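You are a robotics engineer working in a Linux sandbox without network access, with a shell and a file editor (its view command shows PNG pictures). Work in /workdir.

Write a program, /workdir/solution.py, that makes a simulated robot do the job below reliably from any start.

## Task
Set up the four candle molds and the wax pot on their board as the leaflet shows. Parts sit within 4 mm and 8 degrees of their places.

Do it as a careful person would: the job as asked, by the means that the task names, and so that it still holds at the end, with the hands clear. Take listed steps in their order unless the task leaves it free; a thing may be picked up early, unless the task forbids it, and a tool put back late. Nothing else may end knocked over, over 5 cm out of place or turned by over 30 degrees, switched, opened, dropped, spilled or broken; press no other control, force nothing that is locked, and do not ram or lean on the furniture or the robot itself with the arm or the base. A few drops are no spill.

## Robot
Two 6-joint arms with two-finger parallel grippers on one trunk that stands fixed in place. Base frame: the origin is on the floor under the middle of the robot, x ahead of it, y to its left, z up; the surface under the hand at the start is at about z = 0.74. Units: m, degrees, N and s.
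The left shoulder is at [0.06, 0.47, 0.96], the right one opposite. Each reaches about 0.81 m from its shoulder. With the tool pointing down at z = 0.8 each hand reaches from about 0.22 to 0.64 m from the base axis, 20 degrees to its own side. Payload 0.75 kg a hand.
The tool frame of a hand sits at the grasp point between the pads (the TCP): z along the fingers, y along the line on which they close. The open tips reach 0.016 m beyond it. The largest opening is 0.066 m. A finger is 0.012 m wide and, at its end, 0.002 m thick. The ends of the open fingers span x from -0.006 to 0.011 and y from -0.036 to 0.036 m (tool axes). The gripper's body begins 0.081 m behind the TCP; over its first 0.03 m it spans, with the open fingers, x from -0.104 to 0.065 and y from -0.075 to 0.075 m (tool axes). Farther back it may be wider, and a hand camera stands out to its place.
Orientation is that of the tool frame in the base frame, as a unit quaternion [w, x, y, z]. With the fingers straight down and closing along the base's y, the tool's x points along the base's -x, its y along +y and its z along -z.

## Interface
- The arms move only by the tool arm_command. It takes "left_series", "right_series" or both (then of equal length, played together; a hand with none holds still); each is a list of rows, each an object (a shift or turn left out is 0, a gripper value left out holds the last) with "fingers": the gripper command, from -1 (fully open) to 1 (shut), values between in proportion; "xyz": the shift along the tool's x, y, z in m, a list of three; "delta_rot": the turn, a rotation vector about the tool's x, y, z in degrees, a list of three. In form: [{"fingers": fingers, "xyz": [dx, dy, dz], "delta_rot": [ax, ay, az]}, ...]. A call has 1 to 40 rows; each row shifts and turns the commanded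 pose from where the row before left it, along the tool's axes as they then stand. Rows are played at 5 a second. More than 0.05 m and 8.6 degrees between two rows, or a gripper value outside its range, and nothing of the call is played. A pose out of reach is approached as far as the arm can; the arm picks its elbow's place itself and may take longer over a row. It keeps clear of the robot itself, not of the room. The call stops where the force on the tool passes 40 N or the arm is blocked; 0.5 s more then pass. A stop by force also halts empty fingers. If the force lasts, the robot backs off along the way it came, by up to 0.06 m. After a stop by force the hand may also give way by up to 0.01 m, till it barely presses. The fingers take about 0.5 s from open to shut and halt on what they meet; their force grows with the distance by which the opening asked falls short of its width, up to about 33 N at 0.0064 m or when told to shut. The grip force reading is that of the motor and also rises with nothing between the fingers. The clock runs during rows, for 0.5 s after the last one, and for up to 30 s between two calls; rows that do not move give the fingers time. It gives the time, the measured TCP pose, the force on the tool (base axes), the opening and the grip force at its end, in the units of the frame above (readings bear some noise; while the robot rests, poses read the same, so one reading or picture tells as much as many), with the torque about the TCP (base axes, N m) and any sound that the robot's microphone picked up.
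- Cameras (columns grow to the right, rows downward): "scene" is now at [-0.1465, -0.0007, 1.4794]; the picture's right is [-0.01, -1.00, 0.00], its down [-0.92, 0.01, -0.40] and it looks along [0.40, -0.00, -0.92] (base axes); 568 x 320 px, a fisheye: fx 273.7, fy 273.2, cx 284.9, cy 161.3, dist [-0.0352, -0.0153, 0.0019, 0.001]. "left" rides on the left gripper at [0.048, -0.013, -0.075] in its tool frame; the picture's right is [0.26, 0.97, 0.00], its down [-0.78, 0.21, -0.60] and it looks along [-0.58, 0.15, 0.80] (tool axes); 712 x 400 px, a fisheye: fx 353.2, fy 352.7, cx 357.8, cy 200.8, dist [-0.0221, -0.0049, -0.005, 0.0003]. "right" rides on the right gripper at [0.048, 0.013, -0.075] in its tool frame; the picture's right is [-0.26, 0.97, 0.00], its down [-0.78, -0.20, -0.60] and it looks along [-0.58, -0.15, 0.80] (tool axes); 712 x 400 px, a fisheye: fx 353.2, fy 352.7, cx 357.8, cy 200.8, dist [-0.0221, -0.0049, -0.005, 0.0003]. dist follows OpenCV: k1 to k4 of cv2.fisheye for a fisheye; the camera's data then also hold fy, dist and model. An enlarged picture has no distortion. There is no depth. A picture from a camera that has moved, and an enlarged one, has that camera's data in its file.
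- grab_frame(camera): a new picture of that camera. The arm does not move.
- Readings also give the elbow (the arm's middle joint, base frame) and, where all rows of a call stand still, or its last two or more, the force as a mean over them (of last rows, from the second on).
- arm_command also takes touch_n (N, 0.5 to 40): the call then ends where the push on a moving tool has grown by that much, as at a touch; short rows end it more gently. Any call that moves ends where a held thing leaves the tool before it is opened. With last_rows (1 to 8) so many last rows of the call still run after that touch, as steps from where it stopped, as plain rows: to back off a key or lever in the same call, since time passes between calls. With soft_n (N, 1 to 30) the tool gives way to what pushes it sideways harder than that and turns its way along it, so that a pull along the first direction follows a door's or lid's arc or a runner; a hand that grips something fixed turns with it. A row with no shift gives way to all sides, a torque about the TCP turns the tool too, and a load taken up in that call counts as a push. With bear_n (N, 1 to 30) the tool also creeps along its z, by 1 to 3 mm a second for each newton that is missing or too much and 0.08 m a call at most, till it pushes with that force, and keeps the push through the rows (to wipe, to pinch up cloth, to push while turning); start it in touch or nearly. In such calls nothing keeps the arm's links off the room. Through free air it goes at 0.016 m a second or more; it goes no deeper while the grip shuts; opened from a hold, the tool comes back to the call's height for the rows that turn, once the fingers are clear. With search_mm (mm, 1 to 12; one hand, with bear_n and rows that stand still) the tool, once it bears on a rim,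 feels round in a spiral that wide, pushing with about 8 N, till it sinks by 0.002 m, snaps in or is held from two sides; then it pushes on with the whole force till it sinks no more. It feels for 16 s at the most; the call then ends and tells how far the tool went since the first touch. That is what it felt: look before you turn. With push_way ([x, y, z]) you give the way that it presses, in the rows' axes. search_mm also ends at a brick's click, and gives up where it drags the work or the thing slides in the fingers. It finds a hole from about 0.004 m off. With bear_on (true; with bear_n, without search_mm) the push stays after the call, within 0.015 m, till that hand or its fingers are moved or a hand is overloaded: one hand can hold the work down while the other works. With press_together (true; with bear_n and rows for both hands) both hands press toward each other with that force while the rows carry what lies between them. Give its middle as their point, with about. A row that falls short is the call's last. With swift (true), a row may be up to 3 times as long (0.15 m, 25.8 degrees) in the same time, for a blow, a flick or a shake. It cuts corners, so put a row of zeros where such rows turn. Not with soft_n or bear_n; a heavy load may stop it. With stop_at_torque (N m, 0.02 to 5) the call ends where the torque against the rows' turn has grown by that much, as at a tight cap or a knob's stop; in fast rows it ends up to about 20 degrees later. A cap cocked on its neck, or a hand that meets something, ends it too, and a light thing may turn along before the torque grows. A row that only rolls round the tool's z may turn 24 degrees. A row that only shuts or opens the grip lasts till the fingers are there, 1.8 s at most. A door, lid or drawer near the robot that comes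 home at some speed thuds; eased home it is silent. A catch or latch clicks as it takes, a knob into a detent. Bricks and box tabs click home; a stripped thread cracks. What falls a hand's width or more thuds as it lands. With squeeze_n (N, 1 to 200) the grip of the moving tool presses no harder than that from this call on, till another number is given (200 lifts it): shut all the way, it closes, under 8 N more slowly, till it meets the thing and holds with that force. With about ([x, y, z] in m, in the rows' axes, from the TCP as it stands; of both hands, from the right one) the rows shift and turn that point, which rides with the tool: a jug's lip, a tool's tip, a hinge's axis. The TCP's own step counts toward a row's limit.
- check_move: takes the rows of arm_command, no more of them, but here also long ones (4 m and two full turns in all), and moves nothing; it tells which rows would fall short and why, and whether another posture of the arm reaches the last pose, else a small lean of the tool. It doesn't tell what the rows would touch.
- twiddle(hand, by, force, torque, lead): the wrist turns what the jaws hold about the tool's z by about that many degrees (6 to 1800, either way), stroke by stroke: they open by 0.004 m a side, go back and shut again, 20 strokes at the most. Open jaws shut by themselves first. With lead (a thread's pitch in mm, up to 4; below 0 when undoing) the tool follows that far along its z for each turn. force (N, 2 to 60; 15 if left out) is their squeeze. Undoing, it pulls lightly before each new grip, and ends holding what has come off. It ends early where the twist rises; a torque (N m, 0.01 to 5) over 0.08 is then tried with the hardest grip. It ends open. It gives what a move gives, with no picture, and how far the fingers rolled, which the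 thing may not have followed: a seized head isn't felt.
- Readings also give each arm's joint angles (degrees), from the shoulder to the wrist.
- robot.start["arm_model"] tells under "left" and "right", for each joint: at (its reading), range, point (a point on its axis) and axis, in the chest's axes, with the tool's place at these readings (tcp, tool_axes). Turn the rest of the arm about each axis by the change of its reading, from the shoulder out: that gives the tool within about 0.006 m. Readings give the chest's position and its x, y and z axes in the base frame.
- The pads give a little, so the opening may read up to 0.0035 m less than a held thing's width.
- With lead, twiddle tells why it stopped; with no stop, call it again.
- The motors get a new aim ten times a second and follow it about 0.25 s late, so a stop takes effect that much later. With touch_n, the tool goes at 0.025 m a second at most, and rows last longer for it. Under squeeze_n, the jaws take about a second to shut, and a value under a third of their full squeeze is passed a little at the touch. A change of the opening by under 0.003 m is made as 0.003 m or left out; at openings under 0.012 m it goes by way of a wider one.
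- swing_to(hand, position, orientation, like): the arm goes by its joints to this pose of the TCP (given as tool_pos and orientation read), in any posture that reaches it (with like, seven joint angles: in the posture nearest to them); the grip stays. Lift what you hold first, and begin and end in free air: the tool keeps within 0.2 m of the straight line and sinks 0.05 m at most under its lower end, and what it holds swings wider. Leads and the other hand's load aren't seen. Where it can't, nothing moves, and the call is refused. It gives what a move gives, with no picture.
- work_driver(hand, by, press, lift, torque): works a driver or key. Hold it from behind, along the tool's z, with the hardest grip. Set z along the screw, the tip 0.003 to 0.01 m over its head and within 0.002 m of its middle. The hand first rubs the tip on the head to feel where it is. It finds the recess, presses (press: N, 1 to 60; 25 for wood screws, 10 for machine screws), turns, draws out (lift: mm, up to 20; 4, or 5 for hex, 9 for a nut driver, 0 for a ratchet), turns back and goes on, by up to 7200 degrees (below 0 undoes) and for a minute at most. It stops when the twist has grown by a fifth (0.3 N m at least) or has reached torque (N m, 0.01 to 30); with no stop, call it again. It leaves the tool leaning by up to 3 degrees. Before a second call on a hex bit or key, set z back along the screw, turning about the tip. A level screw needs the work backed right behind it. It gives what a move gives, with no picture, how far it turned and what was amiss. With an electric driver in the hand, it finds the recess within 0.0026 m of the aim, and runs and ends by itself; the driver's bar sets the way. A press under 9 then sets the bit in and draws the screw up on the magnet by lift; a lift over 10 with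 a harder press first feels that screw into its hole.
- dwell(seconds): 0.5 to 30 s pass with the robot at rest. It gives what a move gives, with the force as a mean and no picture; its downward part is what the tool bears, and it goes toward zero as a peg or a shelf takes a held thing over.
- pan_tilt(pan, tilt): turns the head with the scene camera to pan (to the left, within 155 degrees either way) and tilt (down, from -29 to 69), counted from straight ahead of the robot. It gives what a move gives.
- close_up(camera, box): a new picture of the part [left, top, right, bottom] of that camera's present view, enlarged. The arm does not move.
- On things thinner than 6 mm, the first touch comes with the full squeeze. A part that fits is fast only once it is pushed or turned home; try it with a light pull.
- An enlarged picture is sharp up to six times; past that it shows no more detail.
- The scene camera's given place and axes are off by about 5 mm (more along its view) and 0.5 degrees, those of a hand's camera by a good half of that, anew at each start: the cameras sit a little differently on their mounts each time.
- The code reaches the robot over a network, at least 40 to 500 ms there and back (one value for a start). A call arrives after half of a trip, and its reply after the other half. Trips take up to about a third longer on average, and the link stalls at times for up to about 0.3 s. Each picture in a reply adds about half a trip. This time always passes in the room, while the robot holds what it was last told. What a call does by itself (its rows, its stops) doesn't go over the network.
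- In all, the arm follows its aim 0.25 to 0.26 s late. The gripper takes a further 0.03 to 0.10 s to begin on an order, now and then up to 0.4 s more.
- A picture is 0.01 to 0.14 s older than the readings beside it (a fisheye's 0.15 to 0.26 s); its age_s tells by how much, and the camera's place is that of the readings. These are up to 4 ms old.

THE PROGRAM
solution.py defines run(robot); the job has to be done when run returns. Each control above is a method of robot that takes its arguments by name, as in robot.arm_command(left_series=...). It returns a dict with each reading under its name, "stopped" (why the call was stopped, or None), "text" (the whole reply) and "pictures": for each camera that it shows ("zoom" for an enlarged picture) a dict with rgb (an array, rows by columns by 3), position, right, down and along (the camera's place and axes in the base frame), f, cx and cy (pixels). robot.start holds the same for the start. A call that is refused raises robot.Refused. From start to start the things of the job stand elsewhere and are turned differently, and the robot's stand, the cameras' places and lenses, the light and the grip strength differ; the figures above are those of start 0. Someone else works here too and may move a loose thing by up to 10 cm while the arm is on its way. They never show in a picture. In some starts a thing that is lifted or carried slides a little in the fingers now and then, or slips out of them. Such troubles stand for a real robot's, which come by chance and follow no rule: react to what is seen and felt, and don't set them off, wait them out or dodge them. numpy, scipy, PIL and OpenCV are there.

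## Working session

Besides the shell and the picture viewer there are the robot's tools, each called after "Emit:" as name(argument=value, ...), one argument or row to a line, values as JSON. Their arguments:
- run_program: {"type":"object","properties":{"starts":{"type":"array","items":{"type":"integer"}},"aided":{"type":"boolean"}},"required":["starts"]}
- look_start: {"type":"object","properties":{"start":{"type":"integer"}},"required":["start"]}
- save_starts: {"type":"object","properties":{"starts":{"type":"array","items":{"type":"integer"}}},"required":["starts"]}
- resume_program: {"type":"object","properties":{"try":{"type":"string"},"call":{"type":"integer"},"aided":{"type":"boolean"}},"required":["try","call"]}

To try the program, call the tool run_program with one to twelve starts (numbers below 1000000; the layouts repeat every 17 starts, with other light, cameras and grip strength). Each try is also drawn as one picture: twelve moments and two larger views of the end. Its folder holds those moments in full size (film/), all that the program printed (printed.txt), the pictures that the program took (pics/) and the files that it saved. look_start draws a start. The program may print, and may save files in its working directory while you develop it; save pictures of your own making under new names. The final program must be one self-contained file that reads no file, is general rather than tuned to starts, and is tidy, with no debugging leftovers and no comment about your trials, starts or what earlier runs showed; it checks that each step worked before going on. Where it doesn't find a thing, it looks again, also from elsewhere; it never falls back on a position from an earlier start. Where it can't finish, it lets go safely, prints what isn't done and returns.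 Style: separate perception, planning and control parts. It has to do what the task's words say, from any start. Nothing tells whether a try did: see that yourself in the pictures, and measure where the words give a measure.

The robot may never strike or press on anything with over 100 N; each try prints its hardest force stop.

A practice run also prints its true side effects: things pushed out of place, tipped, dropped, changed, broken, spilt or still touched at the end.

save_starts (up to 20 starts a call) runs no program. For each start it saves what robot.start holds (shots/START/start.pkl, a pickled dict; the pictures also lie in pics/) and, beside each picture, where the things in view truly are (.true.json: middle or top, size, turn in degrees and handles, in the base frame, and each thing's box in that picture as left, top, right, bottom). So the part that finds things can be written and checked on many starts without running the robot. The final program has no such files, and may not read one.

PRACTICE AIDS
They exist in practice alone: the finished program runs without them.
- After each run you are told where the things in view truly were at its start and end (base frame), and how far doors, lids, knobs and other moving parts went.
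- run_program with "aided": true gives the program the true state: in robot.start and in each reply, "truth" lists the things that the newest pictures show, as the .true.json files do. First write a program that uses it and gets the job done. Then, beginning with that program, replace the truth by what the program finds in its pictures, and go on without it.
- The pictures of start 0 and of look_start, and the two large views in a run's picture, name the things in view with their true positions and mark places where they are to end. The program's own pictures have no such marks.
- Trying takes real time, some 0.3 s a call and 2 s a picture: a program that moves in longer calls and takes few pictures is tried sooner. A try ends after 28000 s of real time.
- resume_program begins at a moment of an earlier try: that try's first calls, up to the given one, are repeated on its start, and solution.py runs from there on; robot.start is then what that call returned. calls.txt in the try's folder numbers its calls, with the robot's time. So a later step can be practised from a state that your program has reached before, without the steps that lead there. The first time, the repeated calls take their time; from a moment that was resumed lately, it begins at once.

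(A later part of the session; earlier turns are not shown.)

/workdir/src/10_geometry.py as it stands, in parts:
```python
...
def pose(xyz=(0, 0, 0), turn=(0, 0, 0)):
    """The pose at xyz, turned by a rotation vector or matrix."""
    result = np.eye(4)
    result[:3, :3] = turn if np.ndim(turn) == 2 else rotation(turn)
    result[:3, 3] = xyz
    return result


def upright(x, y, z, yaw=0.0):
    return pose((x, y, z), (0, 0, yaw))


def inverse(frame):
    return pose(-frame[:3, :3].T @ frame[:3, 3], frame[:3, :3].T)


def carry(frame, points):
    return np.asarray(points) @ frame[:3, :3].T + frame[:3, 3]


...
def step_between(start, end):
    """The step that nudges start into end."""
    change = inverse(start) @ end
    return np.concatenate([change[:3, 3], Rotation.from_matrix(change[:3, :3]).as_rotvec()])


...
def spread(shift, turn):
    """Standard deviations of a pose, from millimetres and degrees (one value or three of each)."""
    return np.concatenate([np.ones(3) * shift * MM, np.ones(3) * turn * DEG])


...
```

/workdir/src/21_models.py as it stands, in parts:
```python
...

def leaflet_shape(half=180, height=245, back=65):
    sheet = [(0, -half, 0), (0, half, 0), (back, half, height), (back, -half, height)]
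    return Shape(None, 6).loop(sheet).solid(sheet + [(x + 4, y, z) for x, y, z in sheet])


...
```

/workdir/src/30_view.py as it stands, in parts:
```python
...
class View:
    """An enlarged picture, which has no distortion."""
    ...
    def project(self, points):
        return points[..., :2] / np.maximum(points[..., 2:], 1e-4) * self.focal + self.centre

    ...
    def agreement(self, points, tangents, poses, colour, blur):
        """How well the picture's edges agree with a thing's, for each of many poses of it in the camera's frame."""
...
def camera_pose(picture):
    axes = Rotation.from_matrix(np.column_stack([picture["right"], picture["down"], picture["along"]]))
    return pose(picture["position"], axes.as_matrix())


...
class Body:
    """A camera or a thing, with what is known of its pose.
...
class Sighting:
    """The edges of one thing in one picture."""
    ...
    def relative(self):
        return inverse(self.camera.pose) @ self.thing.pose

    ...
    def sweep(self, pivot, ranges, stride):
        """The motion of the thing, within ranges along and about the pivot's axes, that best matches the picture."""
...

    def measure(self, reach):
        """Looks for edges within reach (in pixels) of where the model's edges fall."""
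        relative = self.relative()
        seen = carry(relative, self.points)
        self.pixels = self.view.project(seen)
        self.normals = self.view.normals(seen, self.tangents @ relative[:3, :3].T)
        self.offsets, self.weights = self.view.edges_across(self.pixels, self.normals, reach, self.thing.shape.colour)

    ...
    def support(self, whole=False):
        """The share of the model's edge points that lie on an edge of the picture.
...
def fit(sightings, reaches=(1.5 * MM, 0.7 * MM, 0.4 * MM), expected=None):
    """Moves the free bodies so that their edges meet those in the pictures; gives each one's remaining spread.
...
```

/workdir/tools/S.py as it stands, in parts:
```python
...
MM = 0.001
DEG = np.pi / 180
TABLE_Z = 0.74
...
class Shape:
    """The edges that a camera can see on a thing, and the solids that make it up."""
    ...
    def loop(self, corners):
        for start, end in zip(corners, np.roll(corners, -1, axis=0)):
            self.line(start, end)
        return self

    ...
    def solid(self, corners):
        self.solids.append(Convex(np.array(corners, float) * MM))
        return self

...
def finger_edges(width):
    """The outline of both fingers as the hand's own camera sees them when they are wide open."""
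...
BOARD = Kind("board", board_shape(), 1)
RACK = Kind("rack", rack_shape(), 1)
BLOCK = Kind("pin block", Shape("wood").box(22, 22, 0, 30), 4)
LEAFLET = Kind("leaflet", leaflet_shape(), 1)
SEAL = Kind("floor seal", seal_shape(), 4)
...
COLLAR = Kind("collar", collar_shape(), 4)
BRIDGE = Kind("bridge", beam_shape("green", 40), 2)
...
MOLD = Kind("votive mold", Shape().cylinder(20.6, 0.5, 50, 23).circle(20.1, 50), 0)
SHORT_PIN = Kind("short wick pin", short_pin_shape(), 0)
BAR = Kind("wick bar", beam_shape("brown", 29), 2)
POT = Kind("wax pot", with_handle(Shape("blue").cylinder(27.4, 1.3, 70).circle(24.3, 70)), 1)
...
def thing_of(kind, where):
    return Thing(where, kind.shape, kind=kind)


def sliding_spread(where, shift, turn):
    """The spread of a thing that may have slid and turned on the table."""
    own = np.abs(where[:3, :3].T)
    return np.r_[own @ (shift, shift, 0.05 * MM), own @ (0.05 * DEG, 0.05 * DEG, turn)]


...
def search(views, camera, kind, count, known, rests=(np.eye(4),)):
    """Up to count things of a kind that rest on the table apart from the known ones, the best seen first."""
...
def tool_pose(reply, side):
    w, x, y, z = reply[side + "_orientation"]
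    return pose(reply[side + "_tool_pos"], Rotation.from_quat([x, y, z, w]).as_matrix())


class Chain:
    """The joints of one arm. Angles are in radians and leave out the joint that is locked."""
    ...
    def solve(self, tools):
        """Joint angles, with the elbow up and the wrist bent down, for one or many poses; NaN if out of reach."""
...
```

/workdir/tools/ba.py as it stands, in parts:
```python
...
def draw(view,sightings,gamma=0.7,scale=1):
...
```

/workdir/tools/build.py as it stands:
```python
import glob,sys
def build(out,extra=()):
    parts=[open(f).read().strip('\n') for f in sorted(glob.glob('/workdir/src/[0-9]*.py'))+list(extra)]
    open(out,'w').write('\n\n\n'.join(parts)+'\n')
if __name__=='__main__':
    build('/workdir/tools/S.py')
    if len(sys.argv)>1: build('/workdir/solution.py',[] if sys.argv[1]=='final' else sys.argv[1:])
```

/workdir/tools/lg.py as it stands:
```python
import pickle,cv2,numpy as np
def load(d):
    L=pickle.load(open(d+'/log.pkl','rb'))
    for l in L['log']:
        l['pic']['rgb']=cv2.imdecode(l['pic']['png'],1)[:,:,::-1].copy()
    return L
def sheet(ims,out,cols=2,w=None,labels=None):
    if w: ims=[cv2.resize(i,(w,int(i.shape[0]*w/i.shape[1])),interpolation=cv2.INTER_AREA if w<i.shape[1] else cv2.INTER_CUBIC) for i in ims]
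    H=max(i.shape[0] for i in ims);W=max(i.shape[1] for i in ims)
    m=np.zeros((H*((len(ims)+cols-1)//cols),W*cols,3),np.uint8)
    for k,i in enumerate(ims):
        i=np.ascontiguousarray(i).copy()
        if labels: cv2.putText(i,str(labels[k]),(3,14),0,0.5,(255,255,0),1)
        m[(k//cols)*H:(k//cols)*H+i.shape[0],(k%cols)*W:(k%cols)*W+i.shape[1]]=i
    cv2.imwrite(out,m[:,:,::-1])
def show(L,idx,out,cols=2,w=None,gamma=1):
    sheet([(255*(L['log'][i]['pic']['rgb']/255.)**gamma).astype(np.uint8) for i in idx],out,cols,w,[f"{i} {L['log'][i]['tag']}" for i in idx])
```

```bash
cd /workdir/tools; cat > t18.py <<'E'
from ba import *
from scipy.optimize import least_squares
L=load('../runs/013_start17');v=View(L['log'][4]['pic']);C=v.read_pose
px=np.array([(116,429),(389,460),(417,244),(115,219)])
def f(p):
    x,y,a,h,H,b=p
    P=carry(upright(x,y,0.74,a),np.array([(0,h,0),(0,-h,0),(b,-h,H),(b,h,H)]))
    return (v.project(carry(inverse(C),P))-px).ravel()
r=least_squares(f,[0.7,0,0,0.18,0.25,0.05]);print(r.x,r.fun)
E
python3 t18.py; python3 -c "
from lg import *
ims=[];lb=[]
for s in (20,22,23,26,28,29):
    L=load('../runs/013_start%d'%s)
    ims.append(L['log'][4]['pic']['rgb']);lb.append(s)
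sheet(ims,'../view/a.png',3,400,lb)
"
```

```text
[ 0.647  0.056 -0.159  0.212  0.262  0.152] [-0.052  0.102 -0.429 -0.157  0.411 -0.127  0.022  0.188]
```

View /workdir/view/a.png

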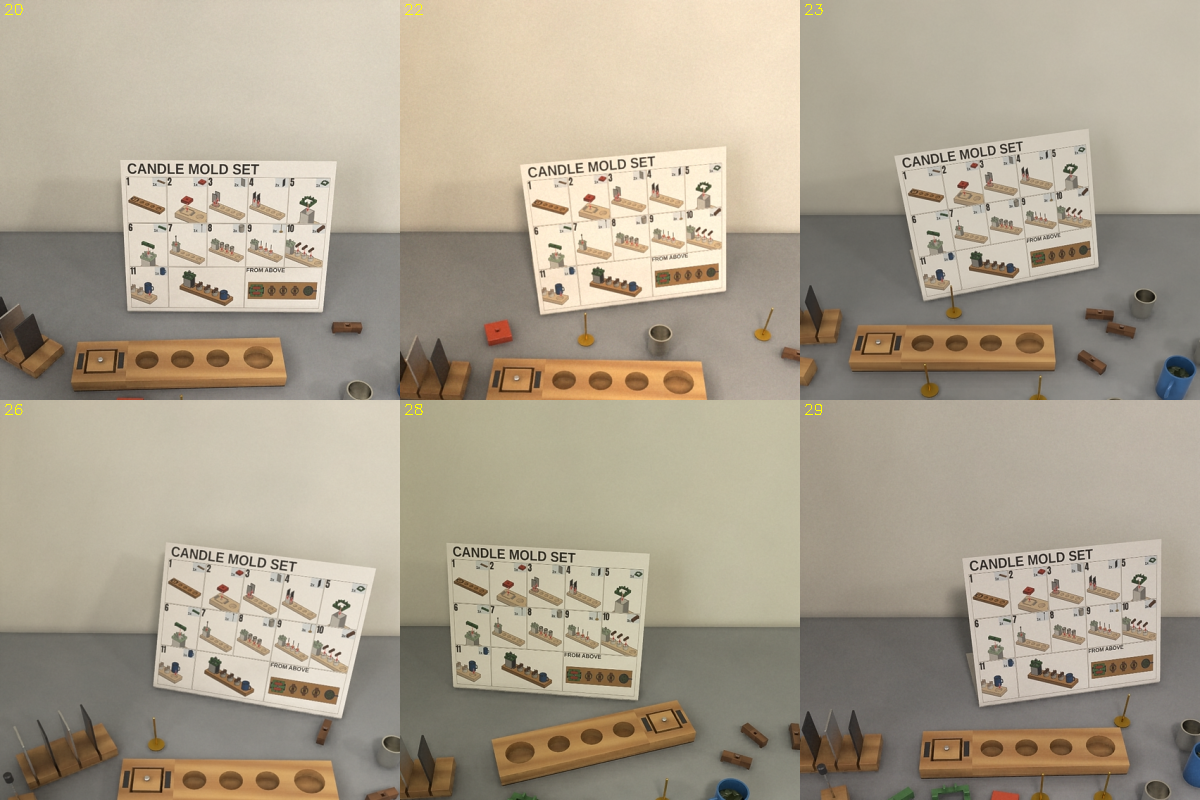

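```bash
cd /workdir; python3 - <<'E'
s=open('src/21_models.py').read()
s=s.replace("def leaflet_shape(half=180, height=245, back=65):\n    sheet = [(0, -half, 0), (0, half, 0), (back, half, height), (back, -half, height)]\n    return Shape(None, 6).loop(sheet).solid(sheet + [(x + 4, y, z) for x, y, z in sheet])",
"def leaflet_shape():\n    sheet = [(0, -211, 0), (0, 211, 0), (150, 211, 260), (150, -211, 260)]\n    return Shape(None, 6).loop(sheet).solid(sheet + [(150, -211, 0), (150, 211, 0)])")
open('src/21_models.py','w').write(s)
s=open('src/30_view.py').read()
s=s.replace('''    def measure(self, reach):''','''    def agreement(self):
        if len(self.points) < 12:
            return 0.0
        return self.view.agreement(self.points, self.tangents, self.relative()[None], self.thing.shape.colour, 1)[0]

    def measure(self, reach):''')
open('src/30_view.py','w').write(s)
E
cd tools; python3 build.py; cat > t17.py <<'E'
from ba import *
import time,sys,json
ims=[]
for st in map(int,sys.argv[1:]):
    L=load('../runs/013_start%d'%st)
    V=[View(L['log'][i]['pic']) for i in (1,2,3)]
    cam=Body(V[1].read_pose);t=time.time();known=[]
    b=search(V[1:2],cam,BOARD,1,[])[0];cam.spread=spread((4,4,7),0.5);b.spread=sliding_spread(b.pose,0.02,0.1)
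    ss=[Sighting(v,cam,b) for v in V];fit(ss,(4*MM,2*MM,1*MM));cam.spread=b.spread=None
    lf=thing_of(LEAFLET,upright(0.76,0,TABLE_Z));s=Sighting(V[1],cam,lf);lf.pose=s.sweep(lf.pose,spread((160,250,0),(0,0,30)),10*MM)@lf.pose
    lf.spread=sliding_spread(lf.pose,0.02,0.1);fit([s],(10*MM,5*MM,3*MM));lf.spread=None
    print(st,'leaflet %.2f'%s.support(),lf.pose[:2,3],end='');known=[b,lf]
    for k,n in((RACK,1),(BLOCK,1),(POT,1),(SEAL,1),(COLLAR,1),(BRIDGE,1),(SHORT_PIN,3),(BAR,3),(MOLD,3)):
        t=time.time();f=search(V,cam,k,n+1,known)
        print(' |',k.name[-6:],*['%d/%d'%(100*x.support,100*max(Sighting(v,cam,x,known).agreement() for v in V)) for x in f[n-1:]],end='');known+=f[:n]
    print()
    ims+=[draw(v,[Sighting(v,cam,x,known) for x in known]) for v in V[1:]]
sheet(ims,'../view/a.png',4,400)
E
export OMP_NUM_THREADS=1 OPENBLAS_NUM_THREADS=1; python3 t17.py 17 20 21 22 23 24 25 26 28 29
```

```text
17 leaflet 0.91 [0.644 0.058] | rack 68/38 |  block 94/62 28/21 | ax pot 81/70 77/70 | r seal 92/70 28/22 | collar 88/28 20/9 | bridge 74/54 24/20 | ck pin 93/61 31/11 | ck bar 85/58 40/14 | e mold 78/53 21/11
20 leaflet 1.00 [ 0.645 -0.053] | rack 62/29 |  block 97/61 38/25 | ax pot 79/75 70/65 | r seal 86/72 | collar 90/28 23/10 | bridge 93/54 30/22 | ck pin 97/89 44/15 | ck bar 86/51 52/41 | e mold 77/51 48/31
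21 leaflet 1.00 [ 0.748 -0.107] | rack 69/42 |  block 97/59 31/25 | ax pot 75/73 63/73 | r seal 93/70 | collar 79/23 29/11 | bridge 98/52 51/28 | ck pin 96/61 32/16 | ck bar 86/54 32/26 | e mold 76/56 47/27
22 leaflet 1.00 [ 0.68  -0.076] | rack 67/41 |  block 97/62 44/28 | ax pot 86/72 81/72 | r seal 96/69 | collar 84/26 21/15 | bridge 88/57 0/0 | ck pin 85/49 52/14 | ck bar 82/59 27/20 | e mold 72/58 43/28
23 leaflet 1.00 [ 0.752 -0.026] | rack 72/38 |  block 99/57 46/23 | ax pot 78/74 72/72 | r seal 94/70 19/16 | collar 85/49 21/10 | bridge 89/57 42/25 | ck pin 95/50 19/12 | ck bar 88/53 64/27 | e mold 71/51 45/27
24 leaflet 1.00 [ 0.754 -0.14 ] | rack 72/39 |  block 99/58 46/26 | ax pot 78/74 74/74 | r seal 91/74 | collar 89/28 18/9 | bridge 83/51 57/32 | ck pin 93/58 56/15 | ck bar 85/56 28/22 | e mold 72/57 48/31
25 leaflet 1.00 [0.685 0.02 ] | rack 67/55 |  block 86/64 46/25 | ax pot 84/77 73/77 | r seal 90/70 | collar 87/28 23/9 | bridge 92/57 26/22 | ck pin 97/61 53/12 | ck bar 85/63 8/22 | e mold 77/56 52/25
26 leaflet 1.00 [ 0.681 -0.095] | rack 72/45 |  block 91/56 52/32 | ax pot 77/73 72/73 | r seal 87/76 21/13 | collar 86/28 25/11 | bridge 97/51 | ck pin 98/52 18/13 | ck bar 89/55 50/32 | e mold 79/57 46/25
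28 leaflet 1.00 [0.716 0.131] | rack 72/41 |  block 97/58 41/18 | ax pot 78/70 72/71 | r seal 92/72 | collar 88/24 20/7 | bridge 83/46 22/13 | ck pin 97/62 52/22 | ck bar 84/52 62/33 | e mold 76/48 42/28
29 leaflet 1.00 [ 0.717 -0.157] | rack 67/38 |  block 90/59 48/27 | ax pot 82/73 76/73 | r seal 91/73 | collar 88/25 26/5 | bridge 86/53 35/28 | ck pin 97/55 53/15 | ck bar 83/61 22/13 | e mold 72/55 50/29
```

View /workdir/view/a.png

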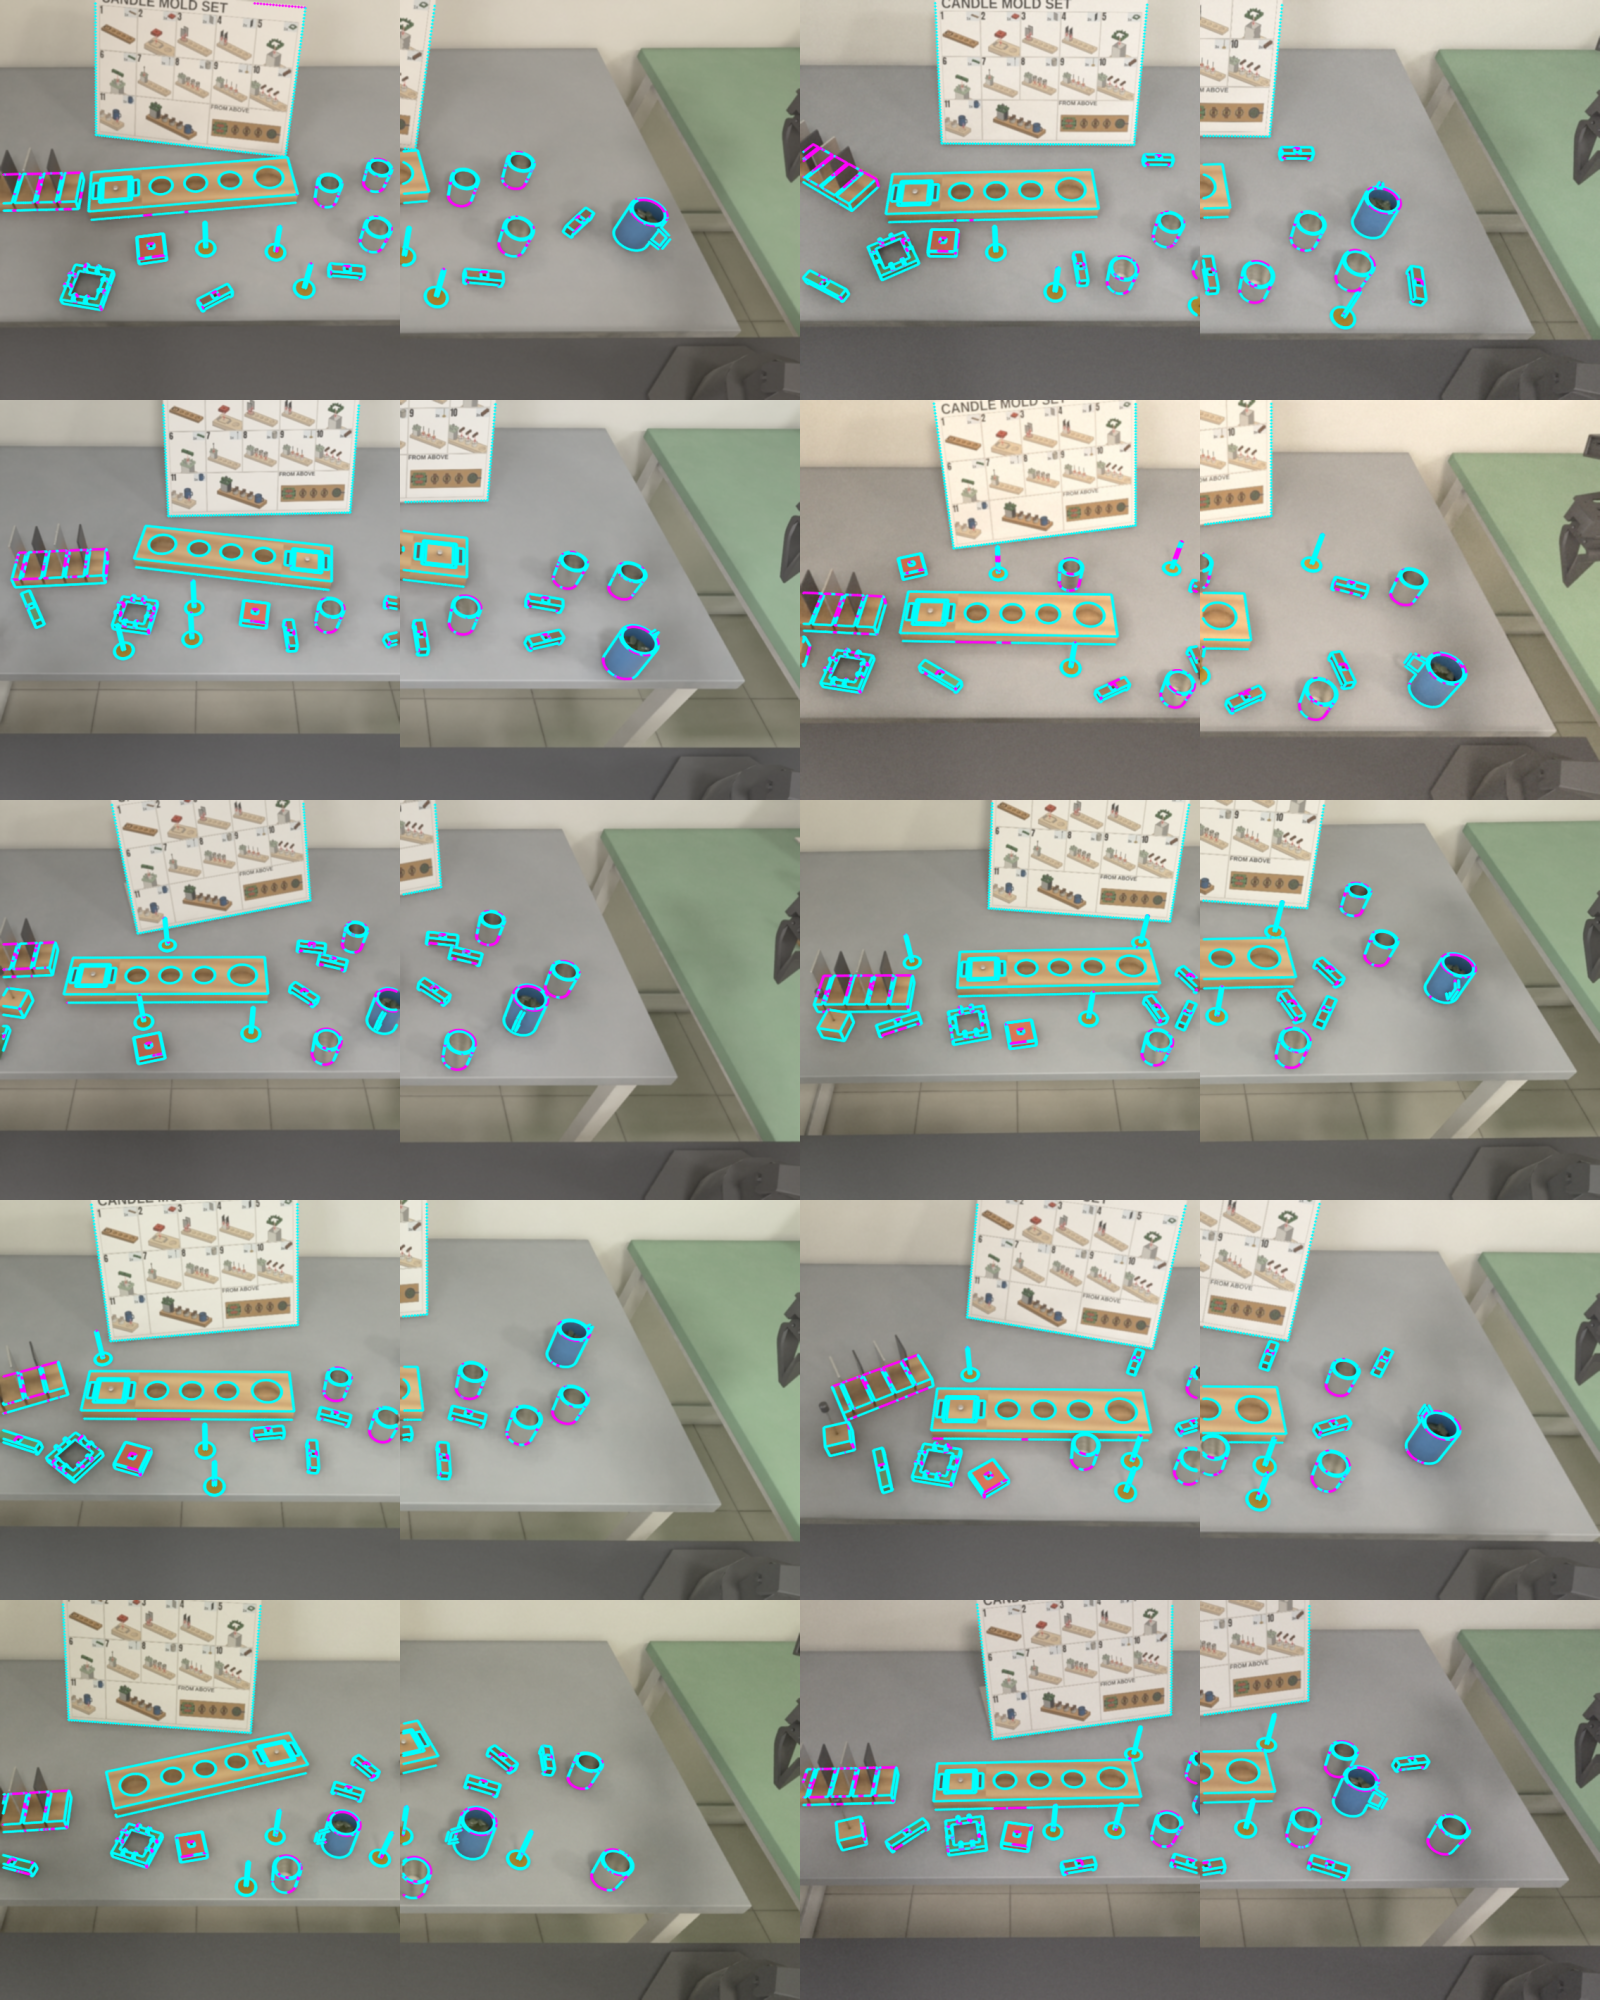

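```bash
cd /workdir; df -h . | tail -1; du -sh runs; ls -la runs/013_start17 runs/013_start17/pics | head -40; cat runs/013_start17/calls.txt | cut -c1-200 | head -5; cd tools; cat > t19.py <<'E'
from ba import *
ims=[]
for st in (17,20,21,22,23,24,25,26,28,29):
    L=load('../runs/013_start%d'%st);S0=L['start']
    for h,i in(('left',5),('right',6)):
        c=Chain(S0,h);r=L['log'][i]['r'];v=View(L['log'][i]['pic'])
        if st==17: print(c.low/DEG,c.high/DEG,r[h+'_orientation'],r[h+'_tool_pos'],r[h+'_joint angles'],c.solve(tool_pose(r,h))/DEG,L['log'][i]['pic']['along'],L['log'][i]['pic']['position'])
        M=inverse(tool_pose(S0,h))@camera_pose(S0['pictures'][h])
        cam=Body(M,spread=spread(3,0.3));s=Sighting(v,cam,Body(np.eye(4),finger_edges(0.066)))
        cam.pose=inverse(s.sweep(np.eye(4),spread(8,0),1*MM))@M
        sd=fit([s],(1*MM,0.5*MM,0.3*MM),{cam:M})[cam]
        print(st,h,'%.2f'%s.support(),(step_between(M,cam.pose)*np.r_[[1e3]*3,[57]*3]).round(1),(sd*np.r_[[1e3]*3,[57]*3]).round(2) if st==17 else '')
        ims.append(draw(v,[s]))
sheet(ims[:8],'../view/a.png',4,350)
E
python3 t19.py
```

```text
/dev/vda        252G  2.0G   80G   3% /
602M	runs
runs/013_start17:
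total 5996
drwxr-xr-x  4 agent agent    4096 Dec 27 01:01 .
drwxr-xr-x 31 agent agent    4096 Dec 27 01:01 ..
-rw-r--r--  1 agent agent     223 Jan  1  1970 calls.txt
drwxr-xr-x  2 agent agent    4096 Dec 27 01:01 film
-rw-r--r--  1 agent agent  918582 Jan  1  1970 film.png
-rw-r--r--  1 agent agent 5164948 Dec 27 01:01 log.pkl
drwxr-xr-x  2 agent agent    4096 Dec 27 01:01 pics
-rw-r--r--  1 agent agent       0 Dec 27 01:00 printed.txt
-rw-r--r--  1 agent agent   29247 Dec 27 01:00 solution.py

runs/013_start17/pics:
total 3972
drwxr-xr-x 2 agent agent   4096 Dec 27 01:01 .
drwxr-xr-x 4 agent agent   4096 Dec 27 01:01 ..
-rw-r--r-- 1 agent agent    274 Jan  1  1970 000_left.json
-rw-r--r-- 1 agent agent 441880 Jan  1  1970 000_left.png
-rw-r--r-- 1 agent agent    278 Jan  1  1970 000_right.json
-rw-r--r-- 1 agent agent 351106 Jan  1  1970 000_right.png
-rw-r--r-- 1 agent agent    277 Jan  1  1970 000_scene.json
-rw-r--r-- 1 agent agent 233321 Jan  1  1970 000_scene.png
-rw-r--r-- 1 agent agent    274 Jan  1  1970 007_scene.json
-rw-r--r-- 1 agent agent 223408 Jan  1  1970 007_scene.png
-rw-r--r-- 1 agent agent    198 Jan  1  1970 008_zoom.json
-rw-r--r-- 1 agent agent 353457 Jan  1  1970 008_zoom.png
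-rw-r--r-- 1 agent agent    198 Jan  1  1970 009_zoom.json
-rw-r--r-- 1 agent agent 390486 Jan  1  1970 009_zoom.png
-rw-r--r-- 1 agent agent    198 Jan  1  1970 010_zoom.json
-rw-r--r-- 1 agent agent 355275 Jan  1  1970 010_zoom.png
-rw-r--r-- 1 agent agent    198 Jan  1  1970 011_zoom.json
-rw-r--r-- 1 agent agent 377820 Jan  1  1970 011_zoom.png
-rw-r--r-- 1 agent agent    196 Jan  1  1970 012_zoom.json
-rw-r--r-- 1 agent agent 752625 Jan  1  1970 012_zoom.png
-rw-r--r-- 1 agent agent    200 Jan  1  1970 013_zoom.json
-rw-r--r-- 1 agent agent 521147 Jan  1  1970 013_zoom.png
1 1.0 s arm_command
2 3.2 s arm_command
3 4.2 s arm_command
4 8.0 s arm_command
5 9.2 s pan_tilt
[-175. -104.    2. -175. -105. -175.] [175.  70. 178. 175. 126. 175.] [-0.001, -0.001, 1.0, -0.005] [0.3014, 0.5602, 1.0278] [-20.9, -18.6, 0.0, 115.4, 0.5, 83.5, -20.9] [-20.816 -18.509 115.391   0.498  83.428 -20.76 ] [ 0.575  0.146 -0.805] [0.253 0.548 1.103]
17 left 1.00 [-0.6  0.7  2.7  0.2  0.1  0. ] [0.35 0.27 0.17 0.18 0.2  0.07]
[-175. -104.    2. -175. -105. -175.] [175.  70. 178. 175. 126. 175.] [-0.004, 0.003, 1.0, 0.01] [0.2996, -0.5596, 1.027] [-21.3, -18.6, 0.0, 115.6, 1.0, 83.8, -21.2] [-21.235 -18.542 115.587   0.91   83.795 -20.996] [ 0.571 -0.138 -0.81 ] [ 0.252 -0.549  1.102]
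17 right 1.00 [-0.5  2.8  0.8 -0.1 -0.   0. ] [0.35 0.28 0.17 0.18 0.19 0.07]
20 left 1.00 [-1.  -1.3  2.7 -0.2 -0.   0. ] 
20 right 0.99 [ 0.6  1.5 -0.5 -0.   0.3  0.1] 
21 left 1.00 [-2.1  4.   6.3  0.  -0.  -0.2] 
21 right 0.99 [ 2.5 -2.3  0.2  0.1  0.1  0.1] 
22 left 0.99 [-2.2  0.6 -5.2 -0.1  0.1 -0. ] 
22 right 1.00 [ 3.3  2.4 -2.3 -0.4  0.1  0.1] 
23 left 1.00 [ 0.3  0.8 -3.1 -0.1  0.1 -0.2] 
23 right 1.00 [-1.1  0.9 -2.5 -0.2  0.1  0. ] 
24 left 0.99 [-1.2  0.8  0.7 -0.3 -0.   0.2] 
24 right 0.99 [-0.9  0.7 -0.2 -0.   0.   0.2] 
25 left 1.00 [ 0.1  0.5 -1.7 -0.2  0.1  0.1] 
25 right 0.99 [ 4.8  0.1 -1.6 -0.2  0.2  0. ] 
26 left 1.00 [-0.8 -1.2  1.5  0.2  0.1  0. ] 
26 right 0.99 [ 1.6 -0.8  4.2 -0.3  0.2  0.2] 
28 left 1.00 [-1.1 -2.4 -2.3 -0.2  0.1  0.1] 
28 right 0.98 [-0.9 -1.7 -3.8 -0.1 -0.1  0.2] 
29 left 1.00 [-2.   3.3  1.7 -0.3 -0.  -0.2] 
29 right 1.00 [ 1.1 -0.4  0.2 -0.1  0.   0.4] 
```

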